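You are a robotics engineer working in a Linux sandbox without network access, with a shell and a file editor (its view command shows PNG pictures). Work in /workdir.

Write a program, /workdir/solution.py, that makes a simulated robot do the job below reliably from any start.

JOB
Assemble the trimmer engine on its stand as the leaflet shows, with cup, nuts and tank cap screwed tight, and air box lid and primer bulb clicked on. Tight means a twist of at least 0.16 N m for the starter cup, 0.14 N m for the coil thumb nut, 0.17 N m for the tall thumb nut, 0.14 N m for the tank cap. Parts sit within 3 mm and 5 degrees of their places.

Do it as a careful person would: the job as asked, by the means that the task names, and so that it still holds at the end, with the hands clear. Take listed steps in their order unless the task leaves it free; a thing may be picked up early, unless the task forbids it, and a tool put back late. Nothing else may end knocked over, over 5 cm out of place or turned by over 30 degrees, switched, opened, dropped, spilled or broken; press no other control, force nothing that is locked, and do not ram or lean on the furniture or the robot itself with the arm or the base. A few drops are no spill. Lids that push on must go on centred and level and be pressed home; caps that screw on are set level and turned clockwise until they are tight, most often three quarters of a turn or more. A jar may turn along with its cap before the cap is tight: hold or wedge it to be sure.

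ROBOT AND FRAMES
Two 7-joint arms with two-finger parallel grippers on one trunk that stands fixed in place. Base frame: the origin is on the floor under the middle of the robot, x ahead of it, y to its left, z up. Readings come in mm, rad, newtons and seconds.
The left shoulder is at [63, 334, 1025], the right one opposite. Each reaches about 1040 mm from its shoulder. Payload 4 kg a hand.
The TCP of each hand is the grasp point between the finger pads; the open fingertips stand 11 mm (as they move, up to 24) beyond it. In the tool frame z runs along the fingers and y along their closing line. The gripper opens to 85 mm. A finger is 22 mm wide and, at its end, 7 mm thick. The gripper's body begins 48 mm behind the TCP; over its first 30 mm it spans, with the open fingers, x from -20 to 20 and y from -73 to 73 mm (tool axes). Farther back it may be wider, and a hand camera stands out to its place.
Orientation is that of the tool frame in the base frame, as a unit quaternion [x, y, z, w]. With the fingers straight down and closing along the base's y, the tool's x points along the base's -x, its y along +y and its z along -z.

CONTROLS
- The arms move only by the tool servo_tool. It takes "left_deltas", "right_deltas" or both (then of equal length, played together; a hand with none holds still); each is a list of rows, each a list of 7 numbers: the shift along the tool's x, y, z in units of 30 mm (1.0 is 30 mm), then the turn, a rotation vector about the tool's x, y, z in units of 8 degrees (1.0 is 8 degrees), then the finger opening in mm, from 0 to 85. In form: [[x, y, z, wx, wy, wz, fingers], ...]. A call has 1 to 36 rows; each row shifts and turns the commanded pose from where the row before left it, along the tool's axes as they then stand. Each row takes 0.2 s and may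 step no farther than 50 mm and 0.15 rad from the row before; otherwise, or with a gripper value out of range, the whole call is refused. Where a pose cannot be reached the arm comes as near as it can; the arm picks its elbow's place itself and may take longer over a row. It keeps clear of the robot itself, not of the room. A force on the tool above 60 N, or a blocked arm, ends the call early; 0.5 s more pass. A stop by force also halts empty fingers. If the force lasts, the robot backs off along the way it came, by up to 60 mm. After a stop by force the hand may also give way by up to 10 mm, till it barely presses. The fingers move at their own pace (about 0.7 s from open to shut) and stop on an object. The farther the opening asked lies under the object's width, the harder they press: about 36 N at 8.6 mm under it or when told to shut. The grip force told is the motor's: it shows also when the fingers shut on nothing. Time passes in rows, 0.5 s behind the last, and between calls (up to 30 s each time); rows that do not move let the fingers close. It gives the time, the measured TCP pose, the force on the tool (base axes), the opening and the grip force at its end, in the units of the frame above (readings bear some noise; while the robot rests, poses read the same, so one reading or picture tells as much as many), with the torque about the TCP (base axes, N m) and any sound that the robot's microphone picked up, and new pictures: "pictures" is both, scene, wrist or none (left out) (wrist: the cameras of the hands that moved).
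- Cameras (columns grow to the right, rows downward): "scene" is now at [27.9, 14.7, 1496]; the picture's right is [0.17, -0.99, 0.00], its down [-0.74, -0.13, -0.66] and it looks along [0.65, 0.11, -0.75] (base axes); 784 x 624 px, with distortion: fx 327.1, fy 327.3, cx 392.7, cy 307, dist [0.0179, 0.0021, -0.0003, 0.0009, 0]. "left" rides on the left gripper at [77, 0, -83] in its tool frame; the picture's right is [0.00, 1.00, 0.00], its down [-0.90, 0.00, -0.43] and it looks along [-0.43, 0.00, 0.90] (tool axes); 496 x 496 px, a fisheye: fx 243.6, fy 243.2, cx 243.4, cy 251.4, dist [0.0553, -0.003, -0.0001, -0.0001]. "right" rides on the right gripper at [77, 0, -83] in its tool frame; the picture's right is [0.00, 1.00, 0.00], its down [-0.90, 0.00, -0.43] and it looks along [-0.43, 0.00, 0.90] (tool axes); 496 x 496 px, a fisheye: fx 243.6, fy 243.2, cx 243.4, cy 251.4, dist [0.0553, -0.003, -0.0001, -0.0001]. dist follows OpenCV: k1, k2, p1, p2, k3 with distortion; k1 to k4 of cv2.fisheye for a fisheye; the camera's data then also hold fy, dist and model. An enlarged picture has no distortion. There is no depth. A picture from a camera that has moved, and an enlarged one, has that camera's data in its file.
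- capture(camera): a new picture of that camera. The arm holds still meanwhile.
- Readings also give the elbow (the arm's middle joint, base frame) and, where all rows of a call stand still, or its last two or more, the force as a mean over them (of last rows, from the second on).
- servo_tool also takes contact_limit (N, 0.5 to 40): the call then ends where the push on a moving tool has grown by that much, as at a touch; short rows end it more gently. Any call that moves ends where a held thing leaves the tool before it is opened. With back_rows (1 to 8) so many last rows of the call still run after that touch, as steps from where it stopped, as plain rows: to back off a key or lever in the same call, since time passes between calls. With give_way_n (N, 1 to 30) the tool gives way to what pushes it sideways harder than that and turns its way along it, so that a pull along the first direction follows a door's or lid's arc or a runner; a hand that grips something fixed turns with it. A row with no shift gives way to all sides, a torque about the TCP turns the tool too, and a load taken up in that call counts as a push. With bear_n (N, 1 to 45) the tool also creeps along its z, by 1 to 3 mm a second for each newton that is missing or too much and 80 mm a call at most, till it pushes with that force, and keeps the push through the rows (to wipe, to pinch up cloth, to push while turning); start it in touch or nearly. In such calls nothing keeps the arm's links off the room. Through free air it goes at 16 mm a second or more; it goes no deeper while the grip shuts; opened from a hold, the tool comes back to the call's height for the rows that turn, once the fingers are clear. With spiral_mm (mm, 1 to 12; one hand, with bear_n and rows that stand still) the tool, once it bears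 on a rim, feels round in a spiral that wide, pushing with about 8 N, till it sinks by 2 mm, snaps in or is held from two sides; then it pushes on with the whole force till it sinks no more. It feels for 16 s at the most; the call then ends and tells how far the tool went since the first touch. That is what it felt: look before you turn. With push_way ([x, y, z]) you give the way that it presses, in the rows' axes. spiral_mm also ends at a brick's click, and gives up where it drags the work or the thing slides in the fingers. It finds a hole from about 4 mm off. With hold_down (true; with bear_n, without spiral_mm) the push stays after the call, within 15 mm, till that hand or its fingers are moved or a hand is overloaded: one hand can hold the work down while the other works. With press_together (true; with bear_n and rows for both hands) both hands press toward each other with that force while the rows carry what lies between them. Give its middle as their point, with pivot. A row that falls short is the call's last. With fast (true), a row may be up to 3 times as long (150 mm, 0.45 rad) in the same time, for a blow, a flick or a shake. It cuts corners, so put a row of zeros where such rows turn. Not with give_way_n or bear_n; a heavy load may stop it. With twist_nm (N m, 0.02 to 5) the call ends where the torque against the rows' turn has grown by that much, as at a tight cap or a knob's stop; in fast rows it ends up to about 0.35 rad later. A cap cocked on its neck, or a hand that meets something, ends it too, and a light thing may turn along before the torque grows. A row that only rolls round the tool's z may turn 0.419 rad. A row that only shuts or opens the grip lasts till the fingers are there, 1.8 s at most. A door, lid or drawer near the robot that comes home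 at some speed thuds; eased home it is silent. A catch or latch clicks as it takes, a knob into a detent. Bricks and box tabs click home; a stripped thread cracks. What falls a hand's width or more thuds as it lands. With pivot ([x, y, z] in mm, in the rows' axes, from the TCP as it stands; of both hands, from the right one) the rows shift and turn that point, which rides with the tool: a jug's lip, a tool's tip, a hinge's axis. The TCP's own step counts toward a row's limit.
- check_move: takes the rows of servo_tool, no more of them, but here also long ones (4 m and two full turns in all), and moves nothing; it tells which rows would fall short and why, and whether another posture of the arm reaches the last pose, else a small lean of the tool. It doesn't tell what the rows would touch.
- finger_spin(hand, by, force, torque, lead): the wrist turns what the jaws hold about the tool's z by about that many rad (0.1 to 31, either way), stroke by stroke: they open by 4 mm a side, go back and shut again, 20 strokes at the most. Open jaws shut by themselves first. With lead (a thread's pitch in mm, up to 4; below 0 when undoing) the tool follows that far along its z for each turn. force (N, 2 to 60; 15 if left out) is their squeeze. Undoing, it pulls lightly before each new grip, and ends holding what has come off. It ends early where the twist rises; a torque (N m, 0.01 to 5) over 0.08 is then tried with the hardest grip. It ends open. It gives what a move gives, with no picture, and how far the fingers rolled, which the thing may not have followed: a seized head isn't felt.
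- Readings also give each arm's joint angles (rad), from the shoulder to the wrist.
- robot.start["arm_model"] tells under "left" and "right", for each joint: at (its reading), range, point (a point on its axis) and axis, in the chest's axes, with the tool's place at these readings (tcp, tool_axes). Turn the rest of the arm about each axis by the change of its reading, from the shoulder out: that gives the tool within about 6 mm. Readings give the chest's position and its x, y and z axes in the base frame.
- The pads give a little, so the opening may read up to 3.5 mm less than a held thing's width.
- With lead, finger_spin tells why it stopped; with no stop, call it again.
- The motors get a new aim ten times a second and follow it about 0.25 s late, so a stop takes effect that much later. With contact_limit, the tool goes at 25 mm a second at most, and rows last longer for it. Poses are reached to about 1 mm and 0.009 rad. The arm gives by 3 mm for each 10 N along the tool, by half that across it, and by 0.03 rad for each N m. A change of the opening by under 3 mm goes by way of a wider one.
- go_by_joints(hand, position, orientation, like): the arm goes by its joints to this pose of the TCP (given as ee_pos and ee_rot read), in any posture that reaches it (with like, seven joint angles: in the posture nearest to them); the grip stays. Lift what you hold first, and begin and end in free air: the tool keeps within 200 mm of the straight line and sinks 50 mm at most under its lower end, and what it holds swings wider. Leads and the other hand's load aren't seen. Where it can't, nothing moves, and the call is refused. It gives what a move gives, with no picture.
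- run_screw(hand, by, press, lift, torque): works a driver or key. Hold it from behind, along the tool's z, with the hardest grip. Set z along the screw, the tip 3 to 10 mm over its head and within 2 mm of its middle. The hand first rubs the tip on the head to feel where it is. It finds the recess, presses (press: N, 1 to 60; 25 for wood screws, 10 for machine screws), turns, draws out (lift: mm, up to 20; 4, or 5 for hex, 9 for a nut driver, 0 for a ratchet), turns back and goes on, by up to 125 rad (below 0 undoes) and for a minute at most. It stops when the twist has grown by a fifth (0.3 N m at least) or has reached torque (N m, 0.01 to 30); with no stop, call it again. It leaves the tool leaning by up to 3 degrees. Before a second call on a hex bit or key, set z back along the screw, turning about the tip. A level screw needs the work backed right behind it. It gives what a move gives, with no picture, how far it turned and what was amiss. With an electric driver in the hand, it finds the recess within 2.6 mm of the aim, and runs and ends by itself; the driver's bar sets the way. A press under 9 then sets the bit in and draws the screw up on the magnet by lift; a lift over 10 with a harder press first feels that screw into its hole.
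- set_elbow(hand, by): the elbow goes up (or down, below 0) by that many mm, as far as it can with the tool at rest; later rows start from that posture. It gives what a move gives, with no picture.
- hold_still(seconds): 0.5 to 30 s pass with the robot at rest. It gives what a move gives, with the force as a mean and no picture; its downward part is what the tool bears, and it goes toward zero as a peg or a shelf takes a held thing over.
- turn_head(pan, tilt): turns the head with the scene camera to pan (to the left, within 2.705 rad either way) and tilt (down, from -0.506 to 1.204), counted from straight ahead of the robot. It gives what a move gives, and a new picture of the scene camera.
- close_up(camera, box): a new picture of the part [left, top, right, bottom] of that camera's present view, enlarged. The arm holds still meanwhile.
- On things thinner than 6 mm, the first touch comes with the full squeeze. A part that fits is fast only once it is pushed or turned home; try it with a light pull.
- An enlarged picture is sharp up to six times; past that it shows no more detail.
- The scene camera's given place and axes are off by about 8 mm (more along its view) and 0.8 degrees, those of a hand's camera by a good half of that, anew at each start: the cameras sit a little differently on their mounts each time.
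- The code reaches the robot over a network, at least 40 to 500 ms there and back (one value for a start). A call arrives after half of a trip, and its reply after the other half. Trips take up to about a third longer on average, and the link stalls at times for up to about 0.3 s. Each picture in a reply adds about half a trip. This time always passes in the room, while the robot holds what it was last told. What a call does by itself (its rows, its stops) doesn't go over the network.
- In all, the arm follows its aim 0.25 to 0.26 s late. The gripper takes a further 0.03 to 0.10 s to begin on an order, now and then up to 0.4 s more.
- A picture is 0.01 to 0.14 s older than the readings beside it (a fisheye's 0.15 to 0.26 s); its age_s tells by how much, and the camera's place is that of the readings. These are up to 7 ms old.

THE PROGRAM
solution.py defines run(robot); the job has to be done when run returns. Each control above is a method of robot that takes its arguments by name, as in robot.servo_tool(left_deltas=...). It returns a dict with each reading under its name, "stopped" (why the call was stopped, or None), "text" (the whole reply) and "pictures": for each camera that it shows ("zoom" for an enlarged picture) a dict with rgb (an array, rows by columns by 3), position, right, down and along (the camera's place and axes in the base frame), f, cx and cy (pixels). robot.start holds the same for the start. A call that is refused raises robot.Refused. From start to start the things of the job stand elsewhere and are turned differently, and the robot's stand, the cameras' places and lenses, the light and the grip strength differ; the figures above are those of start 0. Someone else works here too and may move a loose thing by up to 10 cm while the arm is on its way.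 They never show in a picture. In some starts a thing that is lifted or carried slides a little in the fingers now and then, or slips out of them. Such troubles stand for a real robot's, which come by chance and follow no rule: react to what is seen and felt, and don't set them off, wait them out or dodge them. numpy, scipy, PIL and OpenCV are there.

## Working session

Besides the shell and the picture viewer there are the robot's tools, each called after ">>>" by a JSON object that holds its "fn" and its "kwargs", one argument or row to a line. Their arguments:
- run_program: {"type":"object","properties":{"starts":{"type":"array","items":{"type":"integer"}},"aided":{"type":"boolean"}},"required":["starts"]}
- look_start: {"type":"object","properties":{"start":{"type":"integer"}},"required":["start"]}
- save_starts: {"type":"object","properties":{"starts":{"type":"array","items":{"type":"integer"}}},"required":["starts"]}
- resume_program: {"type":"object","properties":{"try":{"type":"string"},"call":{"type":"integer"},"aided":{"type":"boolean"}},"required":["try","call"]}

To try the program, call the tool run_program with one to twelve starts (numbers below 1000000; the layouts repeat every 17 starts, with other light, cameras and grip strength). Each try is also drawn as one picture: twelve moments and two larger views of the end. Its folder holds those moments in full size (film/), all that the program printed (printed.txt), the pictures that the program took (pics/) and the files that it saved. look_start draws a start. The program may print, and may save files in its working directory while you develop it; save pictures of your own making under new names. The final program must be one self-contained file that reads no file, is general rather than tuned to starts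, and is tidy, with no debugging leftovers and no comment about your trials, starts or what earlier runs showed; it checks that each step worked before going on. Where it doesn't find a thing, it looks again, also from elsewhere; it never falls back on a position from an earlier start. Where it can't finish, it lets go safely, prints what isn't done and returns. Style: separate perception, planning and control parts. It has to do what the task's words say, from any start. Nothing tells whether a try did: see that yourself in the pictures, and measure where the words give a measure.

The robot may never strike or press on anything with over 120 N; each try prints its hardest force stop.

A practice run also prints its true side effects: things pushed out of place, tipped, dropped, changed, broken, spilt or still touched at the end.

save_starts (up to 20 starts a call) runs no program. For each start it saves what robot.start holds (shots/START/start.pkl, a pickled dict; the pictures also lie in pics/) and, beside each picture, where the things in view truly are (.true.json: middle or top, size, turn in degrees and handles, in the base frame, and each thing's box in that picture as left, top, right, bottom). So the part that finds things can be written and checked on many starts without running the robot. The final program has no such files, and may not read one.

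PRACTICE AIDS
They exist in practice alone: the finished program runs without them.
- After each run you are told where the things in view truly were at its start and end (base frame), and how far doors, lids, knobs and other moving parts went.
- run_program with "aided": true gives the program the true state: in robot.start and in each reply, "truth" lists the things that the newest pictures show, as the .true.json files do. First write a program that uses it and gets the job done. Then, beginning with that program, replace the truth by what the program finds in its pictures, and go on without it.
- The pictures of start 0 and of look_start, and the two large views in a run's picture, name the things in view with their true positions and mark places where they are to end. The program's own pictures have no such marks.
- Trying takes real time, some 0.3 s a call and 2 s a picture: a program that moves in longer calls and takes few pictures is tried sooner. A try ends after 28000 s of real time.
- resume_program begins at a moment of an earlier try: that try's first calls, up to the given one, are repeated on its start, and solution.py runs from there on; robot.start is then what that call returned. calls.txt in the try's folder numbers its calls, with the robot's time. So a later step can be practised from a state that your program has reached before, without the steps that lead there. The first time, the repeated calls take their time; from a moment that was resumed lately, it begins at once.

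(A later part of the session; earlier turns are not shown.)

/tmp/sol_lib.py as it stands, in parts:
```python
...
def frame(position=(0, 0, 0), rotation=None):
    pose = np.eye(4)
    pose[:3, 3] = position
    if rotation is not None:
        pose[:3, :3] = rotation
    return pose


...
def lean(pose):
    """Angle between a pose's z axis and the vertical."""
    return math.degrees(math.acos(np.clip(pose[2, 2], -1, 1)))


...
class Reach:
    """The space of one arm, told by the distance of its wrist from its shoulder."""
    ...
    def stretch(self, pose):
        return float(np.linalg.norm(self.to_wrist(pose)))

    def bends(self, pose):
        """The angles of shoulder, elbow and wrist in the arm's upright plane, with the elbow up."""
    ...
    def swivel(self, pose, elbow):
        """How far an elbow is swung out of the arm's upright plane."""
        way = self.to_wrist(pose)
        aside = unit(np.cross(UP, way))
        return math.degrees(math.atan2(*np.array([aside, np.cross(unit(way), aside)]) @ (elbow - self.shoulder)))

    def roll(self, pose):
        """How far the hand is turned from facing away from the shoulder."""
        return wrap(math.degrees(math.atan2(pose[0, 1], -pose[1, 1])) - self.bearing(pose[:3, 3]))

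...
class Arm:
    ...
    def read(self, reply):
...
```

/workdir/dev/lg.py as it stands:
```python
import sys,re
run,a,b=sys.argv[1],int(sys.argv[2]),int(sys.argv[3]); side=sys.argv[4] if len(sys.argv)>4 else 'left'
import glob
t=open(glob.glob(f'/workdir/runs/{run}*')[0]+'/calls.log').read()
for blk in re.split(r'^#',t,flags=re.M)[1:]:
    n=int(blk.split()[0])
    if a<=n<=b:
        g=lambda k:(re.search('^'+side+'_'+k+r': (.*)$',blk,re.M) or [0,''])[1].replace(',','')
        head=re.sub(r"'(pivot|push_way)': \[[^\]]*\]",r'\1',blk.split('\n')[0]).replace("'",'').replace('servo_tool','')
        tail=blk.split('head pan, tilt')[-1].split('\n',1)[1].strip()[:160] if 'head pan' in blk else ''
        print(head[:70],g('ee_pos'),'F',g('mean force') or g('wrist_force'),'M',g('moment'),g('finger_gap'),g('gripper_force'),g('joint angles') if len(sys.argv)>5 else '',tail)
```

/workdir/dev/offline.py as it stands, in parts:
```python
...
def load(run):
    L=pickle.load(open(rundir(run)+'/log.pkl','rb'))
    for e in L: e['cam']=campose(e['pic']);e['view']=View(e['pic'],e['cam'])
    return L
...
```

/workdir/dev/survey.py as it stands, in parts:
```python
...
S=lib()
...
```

```bash
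cd /workdir/dev; python3 - <<'E'
import pickle,glob,numpy as np
d=pickle.load(open(sorted(glob.glob('/workdir/shots/*/start.pkl'))[0],'rb'))
np.set_printoptions(suppress=True,precision=3,linewidth=200)
for s in ('left','right'):
    m=d['arm_model'][s]
    for k,v in m.items(): print(s,k,np.array(v).tolist())
E
cat tpath.py; cat tplan.py
```

```text
left at [0.60458, 0.39828, 1.2706, 1.49889, -0.38013, 1.52158, -2.47994]
left range [[-3.05433, 3.05433], [-2.19911, 2.19911], [-3.05433, 3.05433], [0.03491, 2.53073], [-3.05433, 3.05433], [-2.04204, 2.04204], [-3.05433, 3.05433]]
left point [[60.0, 330.0, -128.4], [63.1, 334.4, 0.0], [133.8, 293.3, 193.9], [204.5, 242.2, 385.5], [372.3, 365.3, 373.1], [455.9, 430.2, 368.0], [456.2, 430.1, 200.5]]
left axis [[0.0, 0.0, -1.0], [0.5684, 0.8228, 0.0], [0.3191, -0.2204, 0.9217], [-0.5563, 0.7438, 0.3705], [0.7882, 0.6135, -0.0482], [-0.6143, 0.7891, -0.0002], [0.0009, 0.0005, -1.0]]
left slides [False, False, False, False, False, False, False]
left tcp [456.3, 430.2, 58.5]
left tool_axes [[-1.0, 0.0002, -0.0009], [0.0002, 1.0, 0.0005], [0.0009, 0.0005, -1.0]]
right at [0.60615, 0.29322, -0.18937, 1.4481, 0.05515, 1.40534, 2.34485]
right range [[-3.05433, 3.05433], [-2.19911, 2.19911], [-3.05433, 3.05433], [0.03491, 2.53073], [-3.05433, 3.05433], [-2.04204, 2.04204], [-3.05433, 3.05433]]
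right point [[60.0, -330.0, -128.4], [63.1, -334.4, 0.0], [116.7, -305.0, 201.4], [162.1, -265.9, 403.2], [301.3, -114.4, 369.2], [374.2, -39.6, 351.8], [374.1, -39.4, 184.3]]
right axis [[0.0, 0.0, 1.0], [-0.5697, 0.8218, 0.0], [-0.2375, -0.1646, -0.9573], [-0.7076, 0.7045, 0.0544], [-0.6895, -0.7053, 0.1646], [-0.7151, 0.6991, 0.0], [-0.0001, -0.0001, 1.0]]
right slides [False, False, False, False, False, False, False]
right tcp [374.2, -39.4, 42.3]
right tool_axes [[-1.0, 0.0, -0.0001], [0.0, 1.0, 0.0001], [0.0001, 0.0001, -1.0]]
from survey import *
import time,sys
lay=pickle.load(open('layouts.pkl','rb'))
reaches={'left':S.Reach((60,330,1025)),'right':S.Reach((60,-330,1025))}
s=int(sys.argv[1]); lf,P=lay[s]; P=list(P)
for i,st in enumerate(S.STEPS):
    things=[(S.STAND,TRUE_STAND),(S.LEAFLET,lf)]+[(x.kind.shape,p) for j,(x,p) in enumerate(zip(S.STEPS,P)) if j!=i]
    t0=time.time(); rel=S.Relief(things,TRUE_STAND); pl=S.plan_step(st,P[i],TRUE_STAND,rel,reaches); t1=time.time()
    a,b=S.shift(z=10)@P[i]@pl.grasp,S.shift(z=st.entry+12)@pl.seat@pl.grasp
    load=np.vstack([S.HAND_BODY.cloud,S.fingers_shape(round(pl.grip.width)).cloud,S.apply(S.inverse(pl.grasp),st.kind.shape.cloud)])
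    path=S.plan_path(reaches[pl.side],rel,a,b,load,20)
    print(st.kind.name,'%.1f %.1f'%(t1-t0,time.time()-t1),[int((p@S.inverse(pl.grasp))[2,3]-740) for p in path]); P[i]=pl.seat
from survey import *
import time,sys
lay=pickle.load(open('layouts.pkl','rb'))
reaches={'left':S.Reach((60,330,1025)),'right':S.Reach((60,-330,1025))}
print(len(S.HAND_BODY.cloud),len(S.fingers_shape(20).cloud))
for s in (range(17) if len(sys.argv)<2 else map(int,sys.argv[1:])):
    lf,P=lay[s]; P=list(P); t0=time.time(); o=[]
    for i,st in enumerate(S.STEPS):
        things=[(S.STAND,TRUE_STAND),(S.LEAFLET,lf)]+[(x.kind.shape,p) for j,(x,p) in enumerate(zip(S.STEPS,P)) if j!=i]
        rel=S.Relief(things,TRUE_STAND)
        pl=S.plan_placing(st,P[i],TRUE_STAND@S.shift(*st.seat),rel,reaches)
        if pl is None: o.append('%s NONE'%st.kind.name); P[i]=TRUE_STAND@S.shift(*st.seat); continue
        a,b=P[i]@pl.grasp,pl.goal@pl.grasp; r=reaches[pl.side]; w=pl.grip.width
        o.append('%s %s%d t%d r%d/%d m%d/%d'%(st.kind.name.split()[-1][:4],pl.side[0],st.kind.grips.index(pl.grip),round(180-S.lean(a)),r.roll(a),r.roll(b),rel.room(a,(w,w+11)),rel.room(b,(w,w+7))))
        P[i]=pl.goal
        if (st.thread or st.clicks) and s==0:
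            f=S.plan_fastening(st,TRUE_STAND@S.shift(*st.seat),rel,reaches); b=f.goal@f.grasp; r=reaches[f.side]
            o.append('   FAST %s%d t%d r%d m%d'%(f.side[0],st.kind.grips.index(f.grip),round(180-S.lean(b)),r.roll(b),rel.room(b,(w,w+7))))
    print(s,'%.0fs'%(time.time()-t0),' | '.join(o))
```

```bash
cd /workdir; ls runs/025_start23 | head -20; ls runs/024_start5 | grep -v '^v' | head -30; cd dev; python3 lg.py 025_start23 61 70 left j | cut -c1-250; grep -A22 '^#66 ' ../runs/025_start23/calls.log
```

```text
calls.log
fit0077.pkl
notes.txt
pics
printed.txt
solution.py
v010.pkl
v014.pkl
v017.pkl
v021.pkl
v025.pkl
v028.pkl
v031.pkl
v035.pkl
v042.pkl
v046.pkl
v048.pkl
v050.pkl
v057.pkl
v059.pkl
calls.log
calls.txt
film
film.png
notes.txt
pics
printed.txt
solution.py
61  {left_deltas: 8 rows} [523.8 238.8 852.3] F [-0.07 0.28 0.08] M [0.0 -0.03 0.02] 85.0 0.1 [0.012 0.48 -0.248 2.066 0.473 0.286 -0.461] 
62 close_up {camera: left, box: [192, 175, 296, 279]}  F  M     
63  {left_deltas: 18 rows} [522.8 309.0 815.7] F [0.04 -0.18 -0.42] M [-0.02 0.04 -0.01] 85.0 0.0 [-1.239 1.436 -1.344 2.005 1.009 0.517 0.682] 
64 set_elbow {hand: left, by: 300} [513.0 287.7 797.9] F [-0.9 -0.7 0.1] M [-0.01 -0.02 0.03] 85.0 0.0 [-1.171 1.328 -1.08 2.009 0.283 0.314 1.34] hardest press of base, trunk or arm so far: 61 N
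stops so far: 1
stopped (left hand): the arm was blocked (forearm on something outside); the commanded pose is 
65 close_up {camera: left, box: [154, 182, 268, 296]}  F  M     
66  {left_deltas: 27 rows} [501.0 250.2 832.1] F [-0.1 1.1 0.6] M [0.01 -0.01 -0.01] 85.0 0.0 [-1.176 1.328 -1.129 2.133 0.213 0.173 1.208] hardest press of base, trunk or arm so far: 62 N
stops so far: 2
stopped in row 5 (left hand): the arm was blocked (forearm on something outside); the commanded
67  {left_deltas: 19 rows} [502.7 245.4 830.4] F [1.2 -1.2 0.2] M [0.04 0.08 -0.01] 85.0 0.0 [-1.162 1.325 -1.121 2.152 0.197 0.124 1.18] hardest press of base, trunk or arm so far: 63 N
stops so far: 3
stopped in row 3 (left hand): the arm was blocked (forearm on something outside); the commanded
68  {left_deltas: 18 rows} [502.3 243.4 826.5] F [0.1 0.0 0.0] M [0.01 -0.03 -0.04] 85.0 0.2 [-1.152 1.319 -1.103 2.18 0.182 0.065 1.155] hardest press of base, trunk or arm so far: 63 N
stops so far: 4
stopped in row 3 (left hand): the arm was blocked (forearm on something outside); the commanded
69  {left_deltas: 18 rows} [502.7 243.0 823.7] F [-1.0 -0.5 0.3] M [-0.03 -0.01 0.0] 85.0 0.0 [-1.143 1.318 -1.093 2.194 0.171 0.024 1.14] hardest press of base, trunk or arm so far: 63 N
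stops so far: 5
stopped in row 3 (left hand): the arm was blocked (forearm on something outside); the commanded
70  {left_deltas: 18 rows} [523.7 239.3 853.0] F [-0.12 0.11 0.03] M [-0.02 0.02 -0.02] 85.0 0.0 [0.435 0.469 0.328 2.082 -0.55 0.302 0.532] hardest press of base, trunk or arm so far: 63 N
stops so far: 5
#66 servo_tool {'left_deltas': '27 rows'}
time_s: 146.6
left_ee_pos: [501.0, 250.2, 832.1]
left_ee_rot: [0.791, -0.353, 0.387, 0.316]
left_wrist_force: [-0.1, 1.1, 0.6]
left_moment: [0.01, -0.01, -0.01]
left_finger_gap: 85.0
left_gripper_force: 0.0
left_joint angles: [-1.176, 1.328, -1.129, 2.133, 0.213, 0.173, 1.208]
left_elbow: [208.1, 707.6, 1130.5]
right_ee_pos: [428.5, -620.8, 959.6]
right_ee_rot: [0.936, -0.341, 0.084, 0.032]
right_wrist_force: [-0.3, -1.3, 0.3]
right_moment: [0.11, -0.09, 0.04]
right_finger_gap: 85.2
right_gripper_force: 0.2
right_joint angles: [-0.326, 0.358, 0.461, 1.763, -0.211, 0.885, 0.169]
right_elbow: [199.8, -385.2, 1418.2]
left joints allow a turn about the tool's z of: [2.967, -5.76]
the left forearm leant on something, up to 63 N
chest position: [0.3, 0.4, 1024.8]
chest axes: [[1.0, 0.0, -0.0003], [0.0, 1.0, -0.0005], [0.0003, 0.0005, 1.0]]
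head pan, tilt: [0.157, 0.82]
```

View /workdir/runs/024_start5/film.png

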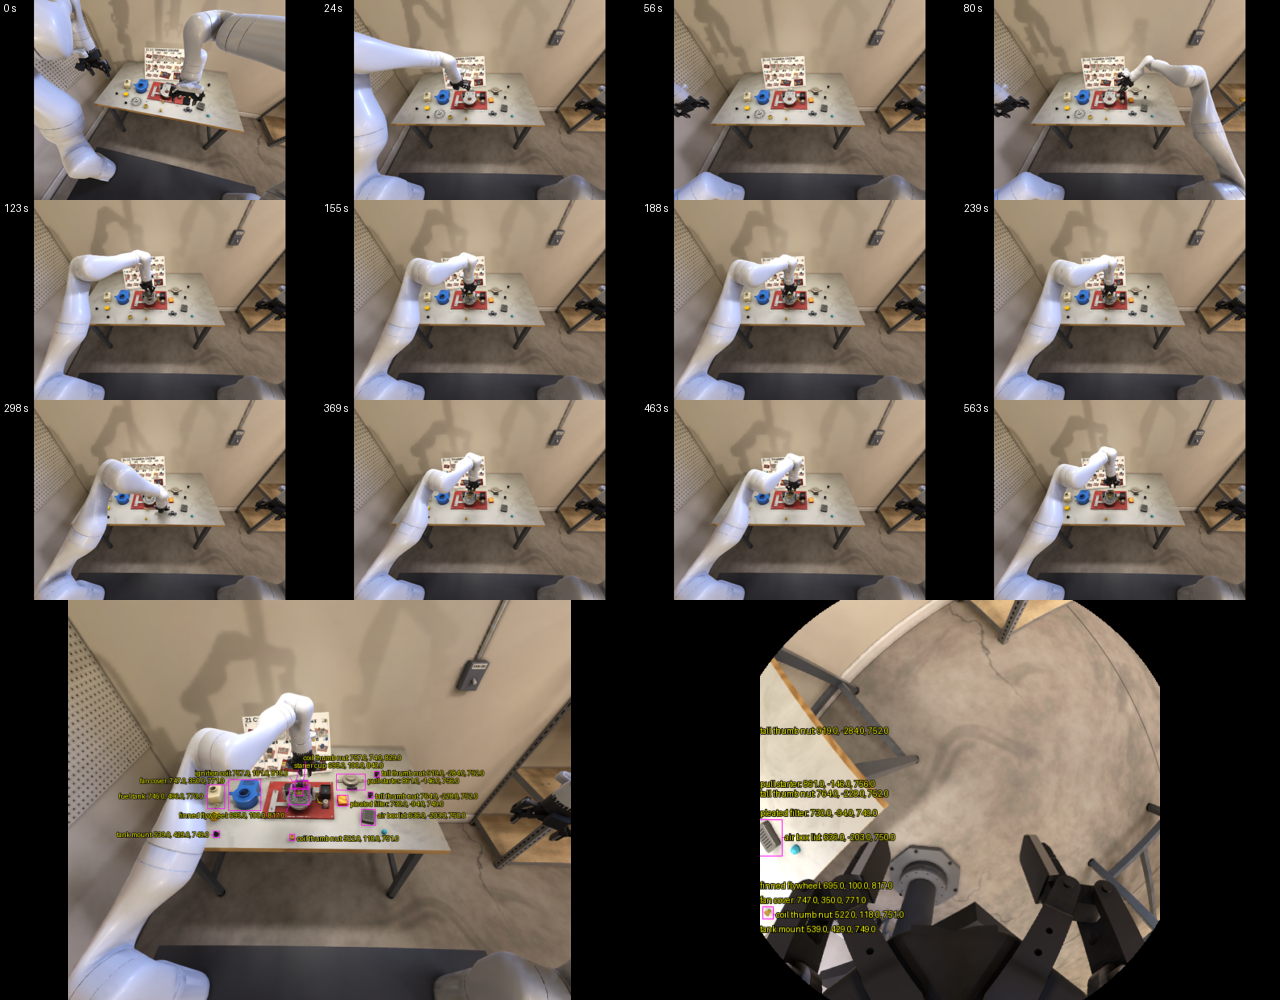

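```bash
cd /workdir; ls runs/025_start23/pics | head; ls shots | head -40; ls shots/6 shots/6/pics
```

```text
000_left.json
000_left.png
000_right.json
000_right.png
000_scene.json
000_scene.png
005_scene.json
005_scene.png
006_zoom.json
006_zoom.png
0
1
10
11
12
13
14
15
16
2
3
4
5
6
7
8
9
shots/6:
pics
start.pkl

shots/6/pics:
000_left.json
000_left.png
000_left.true.json
000_right.json
000_right.png
000_right.true.json
000_scene.json
000_scene.png
000_scene.true.json
```

View /workdir/runs/025_start23/pics/005_scene.png

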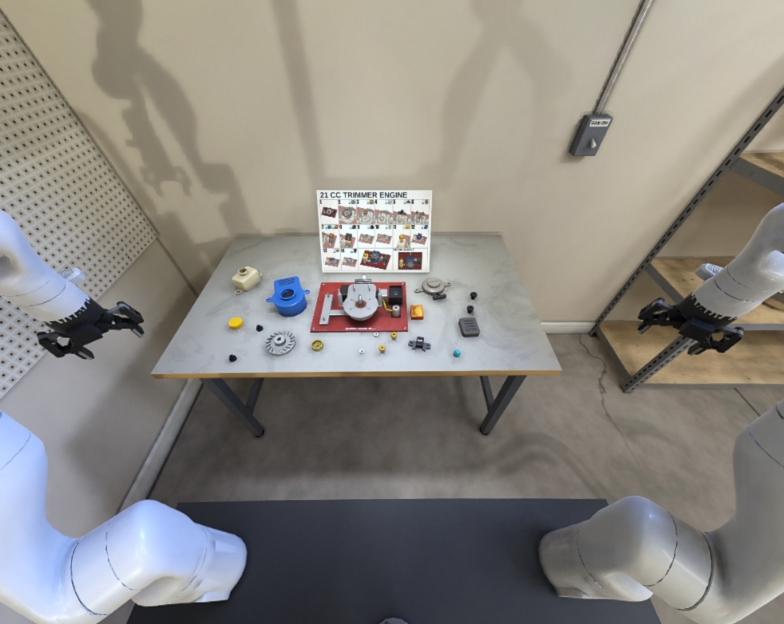

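View /workdir/runs/025_start23/pics/000_scene.png

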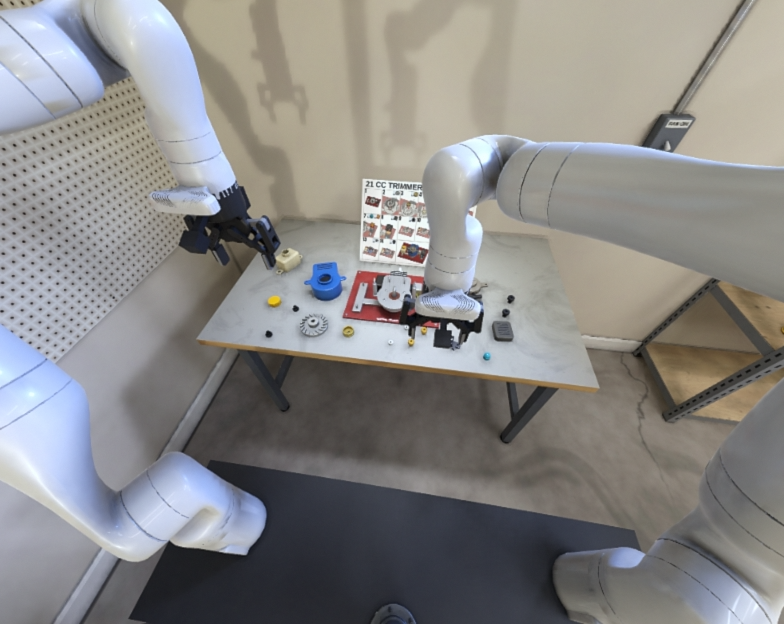

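```bash
cd /workdir; cat runs/025_start23/pics/005_scene.json; echo; cat runs/025_start23/pics/000_scene.json; echo; python3 -c "
import json
t=json.load(open('shots/6/pics/000_scene.true.json'))
for x in (t['things'] if isinstance(t,dict) else t): print(x)
" | cut -c1-220
```

```text
{"position": [30.8, -0.1, 1498.4], "right": [-0.0007, -1.0, 0.0], "down": [-0.7314, 0.0005, -0.682], "along": [0.682, -0.0005, -0.7314], "f": 295.2, "cx": 392.7, "cy": 307.0, "fy": 295.3, "dist": [0.0179, 0.0021, -0.0003, 0.0009, 0], "model": "radial", "age_s": 0.048}
{"position": [28.7, 12.4, 1496.6], "right": [0.145, -0.9894, 0.0], "down": [-0.7374, -0.1081, -0.6667], "along": [0.6597, 0.0967, -0.7453], "f": 295.2, "cx": 392.7, "cy": 307.0, "fy": 295.3, "dist": [0.0179, 0.0021, -0.0003, 0.0009, 0], "model": "radial", "age_s": 0.023}
{'name': 'finned flywheel', 'centre': [579.0, 346.0, 754.0], 'size': [88.0, 88.0, 29.0], 'yaw': -107.0, 'tilt': 0, 'foot_top_z': [740.0, 769.0], 'box': [245, 345, 280, 376]}
{'name': 'coil spacer', 'centre': [610.0, 48.0, 745.0], 'size': [14.0, 14.0, 10.0], 'yaw': -114.0, 'tilt': 0, 'foot_top_z': [740.0, 750.0], 'box': [371, 348, 376, 354]}
{'name': 'coil spacer', 'centre': [546.0, 91.0, 745.0], 'size': [14.0, 14.0, 10.0], 'yaw': -78.0, 'tilt': 0, 'foot_top_z': [740.0, 750.0], 'box': [354, 367, 359, 374]}
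{'name': 'ignition coil', 'centre': [571.0, -88.0, 749.0], 'size': [70.0, 43.0, 19.0], 'yaw': -102.0, 'tilt': 0, 'foot_top_z': [740.0, 759.0], 'box': [410, 354, 436, 371]}
{'name': 'fan cover', 'centre': [766.0, 357.0, 771.0], 'size': [145.0, 147.0, 63.0], 'yaw': -72.0, 'tilt': 0, 'foot_top_z': [740.0, 803.0], 'box': [247, 283, 298, 330]}
{'name': 'pull starter', 'centre': [820.0, -161.0, 756.0], 'size': [147.0, 111.0, 32.0], 'yaw': -74.0, 'tilt': 0, 'foot_top_z': [740.0, 772.0], 'box': [417, 290, 454, 312]}
{'name': 'pleated filter', 'centre': [703.0, -88.0, 749.0], 'size': [42.0, 54.0, 18.0], 'yaw': -89.0, 'tilt': 0, 'foot_top_z': [740.0, 758.0], 'box': [412, 317, 428, 334]}
{'name': 'tank mount', 'centre': [640.0, 432.0, 749.0], 'size': [21.0, 21.0, 19.0], 'yaw': -84.0, 'tilt': 0, 'foot_top_z': [740.0, 759.0], 'box': [235, 338, 243, 347]}
{'name': 'tank mount', 'centre': [526.0, 478.0, 749.0], 'size': [21.0, 21.0, 19.0], 'yaw': -86.0, 'tilt': 0, 'foot_top_z': [740.0, 759.0], 'box': [202, 373, 212, 382]}
{'name': 'fuel tank', 'centre': [862.0, 539.0, 773.0], 'size': [56.0, 130.0, 66.0], 'yaw': -115.0, 'tilt': 0, 'foot_top_z': [740.0, 806.0], 'box': [209, 279, 242, 305]}
{'name': 'starter cup', 'centre': [569.0, 231.0, 748.0], 'size': [36.0, 36.0, 16.0], 'yaw': -93.0, 'tilt': 0, 'foot_top_z': [740.0, 756.0], 'box': [298, 356, 312, 370]}
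{'name': 'coil thumb nut', 'centre': [549.0, 28.0, 751.0], 'size': [20.0, 20.0, 22.0], 'yaw': -93.0, 'tilt': 0, 'foot_top_z': [740.0, 762.0], 'box': [377, 363, 384, 372]}
{'name': 'coil thumb nut', 'centre': [599.0, -8.0, 751.0], 'size': [20.0, 20.0, 22.0], 'yaw': -95.0, 'tilt': 0, 'foot_top_z': [740.0, 762.0], 'box': [390, 348, 398, 357]}
{'name': 'tall thumb nut', 'centre': [709.0, -270.0, 752.0], 'size': [24.0, 24.0, 25.0], 'yaw': -99.0, 'tilt': 0, 'foot_top_z': [740.0, 765.0], 'box': [477, 317, 485, 328]}
{'name': 'tall thumb nut', 'centre': [776.0, -294.0, 752.0], 'size': [24.0, 24.0, 25.0], 'yaw': -91.0, 'tilt': 0, 'foot_top_z': [740.0, 765.0], 'box': [481, 302, 489, 312]}
{'name': 'air box lid', 'centre': [636.0, -254.0, 750.0], 'size': [56.0, 68.0, 20.0], 'yaw': -85.0, 'tilt': 0, 'foot_top_z': [740.0, 760.0], 'box': [468, 331, 493, 355]}
```

```bash
cd /workdir; python3 - <<'E'
import json,numpy as np,cv2
c=json.load(open('runs/025_start23/pics/005_scene.json'))
K=np.array([[c['f'],0,c['cx']],[0,c['fy'],c['cy']],[0,0,1]])
R=np.array([c['right'],c['down'],c['along']]).T
def hit(u,v,z=None,y=None):
    p=cv2.undistortPoints(np.array([[[u,v]]],float),K,np.array(c['dist']))[0,0]
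    r=R@np.r_[p,1]; o=np.array(c['position'])
    t=(z-o[2])/r[2] if z is not None else (y-o[1])/r[1]
    return (o+t*r).round()
print('skirting',hit(146,498,0),hit(200,388,0))
print('bench corners',hit(152,375,740),hit(561,370,740),hit(234,235,740),hit(501,233,740))
print('shelf',hit(625,390,0),hit(595,333,0))
for y in (780,): print('pegboard corner',hit(158,235,y=y),hit(0,398,y=y))
im=cv2.imread('runs/025_start23/pics/005_scene.png'); cv2.imwrite('dev/m.png',cv2.resize(im[200:560,0:300],None,fx=3,fy=3,interpolation=cv2.INTER_CUBIC))
E
```

```text
skirting [ 312. 1056.    0.] [ 820. 1058.    0.]
bench corners [472. 689. 740.] [ 487. -490.  740.] [1182.  716.  740.] [1198. -494.  740.]
shelf [  810. -1263.     0.] [ 1201. -1286.     0.]
pegboard corner [883. 780. 935.] [313. 780. 931.]
```

View /workdir/dev/m.png

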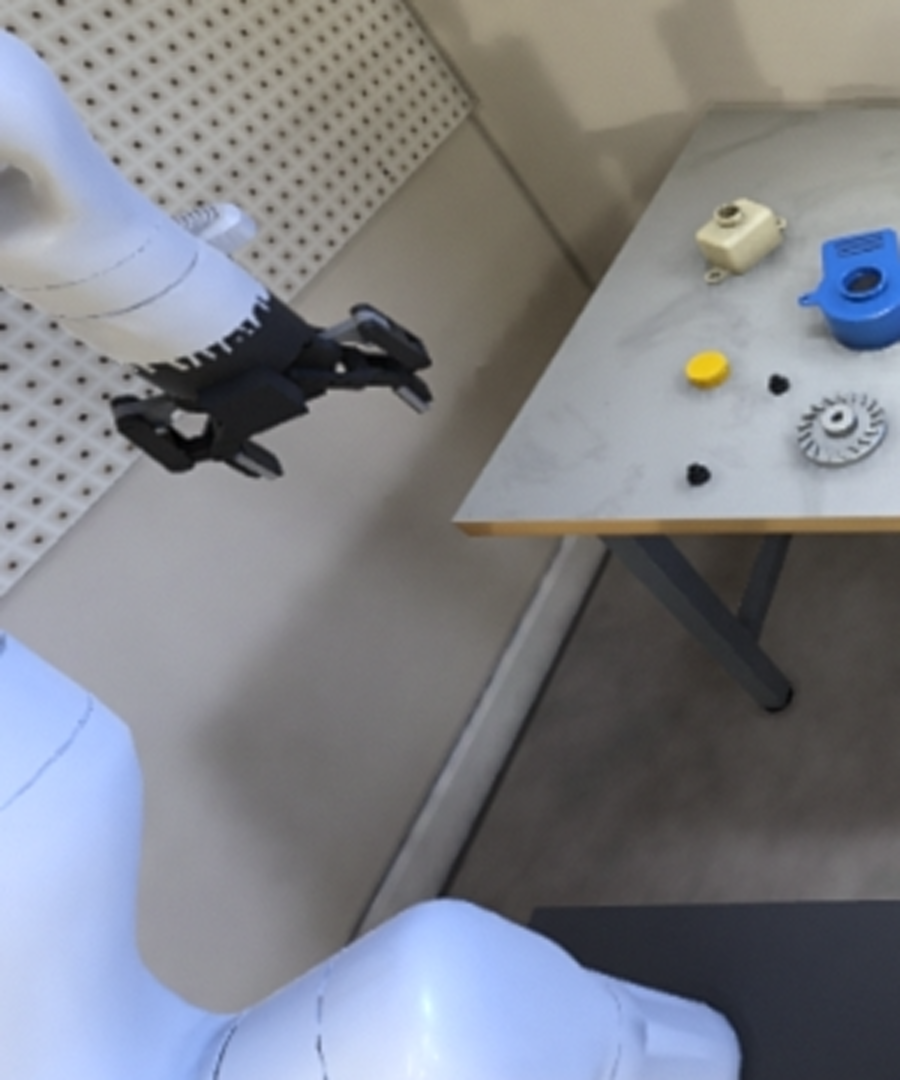

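```bash
cd /workdir; cp solution.py dev/solution_prev.py; cat > solution.py <<'E'
def run(robot):
    for pan,tilt in ((1.2,0.5),(1.9,0.5),(1.3,-0.1),(-1.2,0.5),(-1.9,0.5),(0,0)):
        robot.turn_head(pan=pan,tilt=tilt)
E
```

```text
(no output)
```

>>> {"fn": "run_program", "kwargs": {
  "starts": [23],
  "aided": true
}}

```text
start 23: the program ran to its end; ended at 12 s after 6 calls; force stops 0; side effects: none; picture: runs/026_start23/film.png
truly, at the start (base frame, mm): finned flywheel middle [579.0, 346.0, 754.0], turned -107.0 degrees; coil spacer middle [610.0, 48.0, 745.0], turned -114.0 degrees; coil spacer middle [546.0, 91.0, 745.0], turned -78.0 degrees; ignition coil middle [571.0, -88.0, 749.0], turned -102.0 degrees; fan cover middle [766.0, 357.0, 771.0], turned -72.0 degrees; pull starter middle [820.0, -161.0, 756.0], turned -74.0 degrees; pleated filter middle [703.0, -88.0, 749.0], turned -89.0 degrees; tank mount middle [640.0, 432.0, 749.0], turned -84.0 degrees; tank mount middle [526.0, 478.0, 749.0], turned -86.0 degrees; fuel tank middle [862.0, 539.0, 773.0], turned -115.0 degrees; starter cup middle [569.0, 231.0, 748.0], turned -93.0 degrees; coil thumb nut middle [549.0, 28.0, 751.0], turned -93.0 degrees; coil thumb nut middle [599.0, -8.0, 751.0], turned -95.0 degrees; tall thumb nut middle [709.0, -270.0, 752.0], turned -99.0 degrees; tall thumb nut middle [776.0, -294.0, 752.0], turned -91.0 degrees; air box lid middle [636.0, -254.0, 750.0], turned -85.0 degrees
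truly, at the end (base frame, mm): finned flywheel middle [579.0, 346.0, 754.0], turned -107.0 degrees; coil spacer middle [610.0, 48.0, 745.0], turned -114.0 degrees; coil spacer middle [546.0, 91.0, 745.0], turned -78.0 degrees; ignition coil middle [571.0, -88.0, 749.0], turned -102.0 degrees; fan cover middle [766.0, 357.0, 771.0], turned -72.0 degrees; pull starter middle [820.0, -161.0, 756.0], turned -74.0 degrees; pleated filter middle [703.0, -88.0, 749.0], turned -89.0 degrees; tank mount middle [640.0, 432.0, 749.0], turned -84.0 degrees; tank mount middle [526.0, 478.0, 749.0], turned -86.0 degrees; fuel tank middle [862.0, 539.0, 773.0], turned -115.0 degrees; starter cup middle [569.0, 231.0, 748.0], turned -93.0 degrees; coil thumb nut middle [549.0, 28.0, 751.0], turned -93.0 degrees; coil thumb nut middle [599.0, -8.0, 751.0], turned -95.0 degrees; tall thumb nut middle [709.0, -270.0, 752.0], turned -99.0 degrees; tall thumb nut middle [776.0, -294.0, 752.0], turned -91.0 degrees; air box lid middle [636.0, -254.0, 750.0], turned -85.0 degrees
```

```bash
cd /workdir/runs/026_start23/pics; ls; python3 - <<'E'
import cv2,glob,numpy as np
f=sorted(glob.glob('*_scene.png'))[1:7]
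im=[cv2.imread(x) for x in f]
cv2.imwrite('/workdir/dev/m.png',cv2.resize(np.vstack([np.hstack(im[:3]),np.hstack(im[3:])]),None,fx=.75,fy=.75,interpolation=cv2.INTER_AREA))
E
```

```text
000_left.json
000_left.png
000_right.json
000_right.png
000_scene.json
000_scene.png
001_scene.json
001_scene.png
002_scene.json
002_scene.png
003_scene.json
003_scene.png
004_scene.json
004_scene.png
005_scene.json
005_scene.png
006_scene.json
006_scene.png
```

View /workdir/dev/m.png

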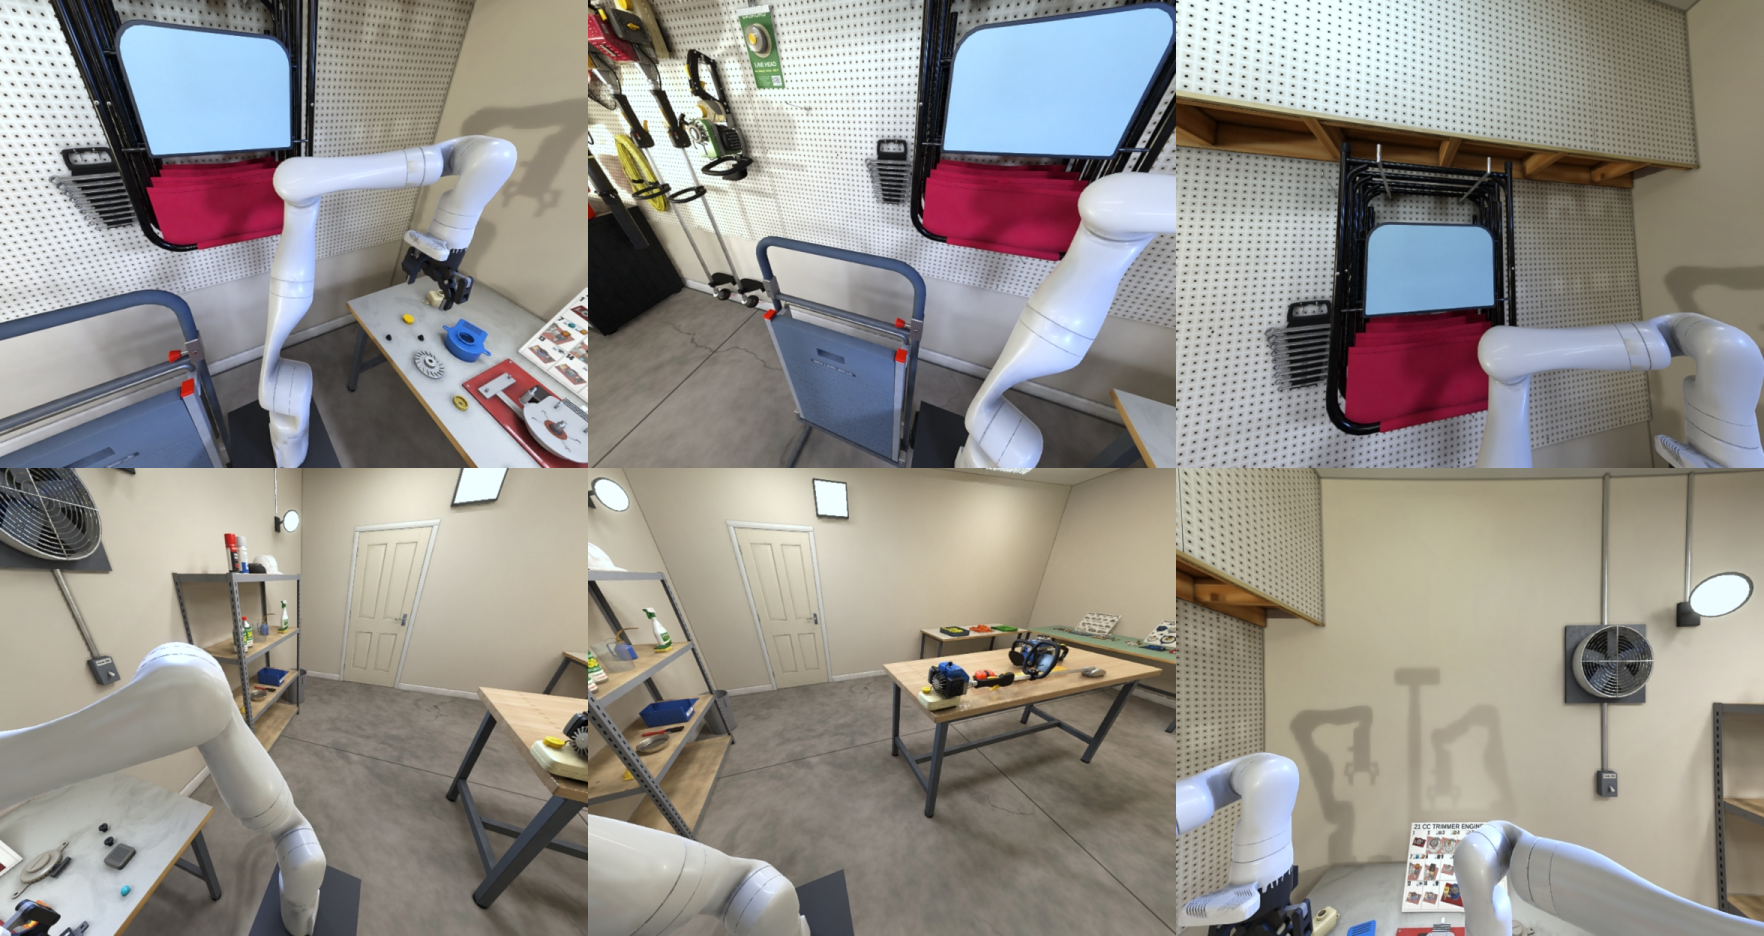

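```bash
cd /workdir/dev; cat survey.py | head -30; python3 - <<'E'
from survey import *
import re,glob
reach={'left':S.Reach((60,330,1025)),'right':S.Reach((60,-330,1025))}
rows=[]
for f in sorted(glob.glob('/workdir/runs/02[345]*/calls.log')):
    for blk in open(f).read().split('\n#'):
        for side in reach:
            g=lambda k:(lambda m: eval(m[1]) if m else None)(re.search('^'+side+'_'+k+r': (.*)$',blk,re.M))
            if g('elbow') is None or side not in blk.split('\n')[0]: continue
            p=S.frame(g('ee_pos'),S.Rotation.from_quat(g('ee_rot')).as_matrix()); r=reach[side]
            rows.append((side=='left',r.stretch(p),r.bends(p)[2],r.swivel(p,np.array(g('elbow'))),g('elbow')[1],180-S.lean(p),r.roll(p),'025_start23' in f or '025_start18' in f))
a=np.array(rows); np.set_printoptions(suppress=True,precision=0,linewidth=200)
print(len(a)); n=a[a[:,7]==0]
for lo,hi in ((-90,0),(0,10),(10,20),(20,30),(30,40),(40,60),(60,120)):
    b=a[(a[:,2]>=lo)&(a[:,2]<hi)]
    if len(b): print(lo,hi,len(b),'|swivel| pct',np.percentile(abs(b[:,3]),[50,90,100]),'stretch',np.percentile(b[:,1],[0,50,100]))
L=n[n[:,0]==1]; print(np.sort(L[:,4])[-20:]); print(L[np.argsort(-abs(L[:,3]))[:15]])
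E
```

```text
import pickle,glob,json,numpy as np,cv2
def lib():
    ns={}
    src=''.join(open(f).read() for f in sorted(glob.glob('/workdir/dev/src/*.py')))
    open('/tmp/sol_lib.py','w').write(src)
    import importlib,sys
    sys.path.insert(0,'/tmp'); import sol_lib; return sol_lib
def log(s):
    d=[p for p in glob.glob(f'/workdir/runs/01[012]_start{s}')][0]
    return pickle.load(open(d+'/log.pkl','rb'))
def truth(s):
    f=glob.glob(f'/workdir/shots/{s}/pics/*scene.true.json')[0]
    return json.load(open(f))
def grid(imgs,out,cols,w=None):
    if w: imgs=[cv2.resize(i,(w,int(i.shape[0]*w/i.shape[1])),interpolation=cv2.INTER_AREA) for i in imgs]
    H=max(i.shape[0] for i in imgs);W=max(i.shape[1] for i in imgs)
    rows=(len(imgs)+cols-1)//cols; o=np.zeros((rows*H,cols*W,3),np.uint8)
    for k,i in enumerate(imgs): o[k//cols*H:k//cols*H+i.shape[0],k%cols*W:k%cols*W+i.shape[1]]=i
    cv2.imwrite(out,o[...,::-1])
np.set_printoptions(suppress=True,precision=2,linewidth=170)
S=lib()
def view(e):
    v=S.View(e,e['pose'],[(S.fingers_shape(85),e['tool'])] if e.get('tool') is not None else [])
    return v
def draw(v,items,k=1,im=None,col=(0,255,0),screens=()):
    if im is None: im=cv2.resize(v.rgb,None,fx=k,fy=k,interpolation=cv2.INTER_CUBIC)
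    for shape,pose in items:
        P,T=v.edges_of(shape,pose,screens)
        for u in v.project(S.apply(pose,P)): cv2.circle(im,tuple(np.round(((u+0.5)*k-0.5)*16).astype(int)),14,col,-1,cv2.LINE_AA,4)
    return im
3633
-90 0 2 |swivel| pct [61. 61. 61.] stretch [341. 343. 346.]
0 10 11 |swivel| pct [16. 63. 63.] stretch [329. 452. 516.]
10 20 70 |swivel| pct [14. 52. 76.] stretch [348. 493. 518.]
20 30 188 |swivel| pct [ 8. 17. 22.] stretch [377. 466. 658.]
30 40 544 |swivel| pct [  9.  12. 104.] stretch [374. 503. 659.]
40 60 1532 |swivel| pct [ 9. 17. 75.] stretch [474. 585. 715.]
60 120 1286 |swivel| pct [10. 25. 69.] stretch [587. 679. 729.]
[540. 544. 544. 546. 546. 547. 550. 551. 551. 552. 553. 554. 557. 558. 560. 573. 601. 712. 727. 733.]
[[   1.  375.   33. -104.  -76.   50.   63.    0.]
 [   1.  376.   33.  -90.  -73.   50.   64.    0.]
 [   1.  370.   16.   75.  733.   50.  -59.    0.]
 [   1.  585.   49.  -75.  -61.   44.   62.    0.]
 [   1.  595.   49.  -74.  -61.   44.   63.    0.]
 [   1.  578.   48.  -74.  -65.   44.   63.    0.]
 [   1.  594.   49.  -74.  -63.   44.   63.    0.]
 [   1.  585.   46.  -73.  -66.   44.   63.    0.]
 [   1.  593.   49.  -73.  -67.   44.   62.    0.]
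 [   1.  575.   47.  -73.  -58.   44.   63.    0.]
 [   1.  374.   33.   72.  727.   50.  -64.    0.]
 [   1.  611.   51.  -72.  -59.   44.   63.    0.]
 [   1.  601.   49.  -71.  -57.   44.   63.    0.]
 [   1.  351.   17.  -70.  -76.   50.   60.    0.]
 [   1.  595.   50.  -70.  -56.   44.   63.    0.]]
```

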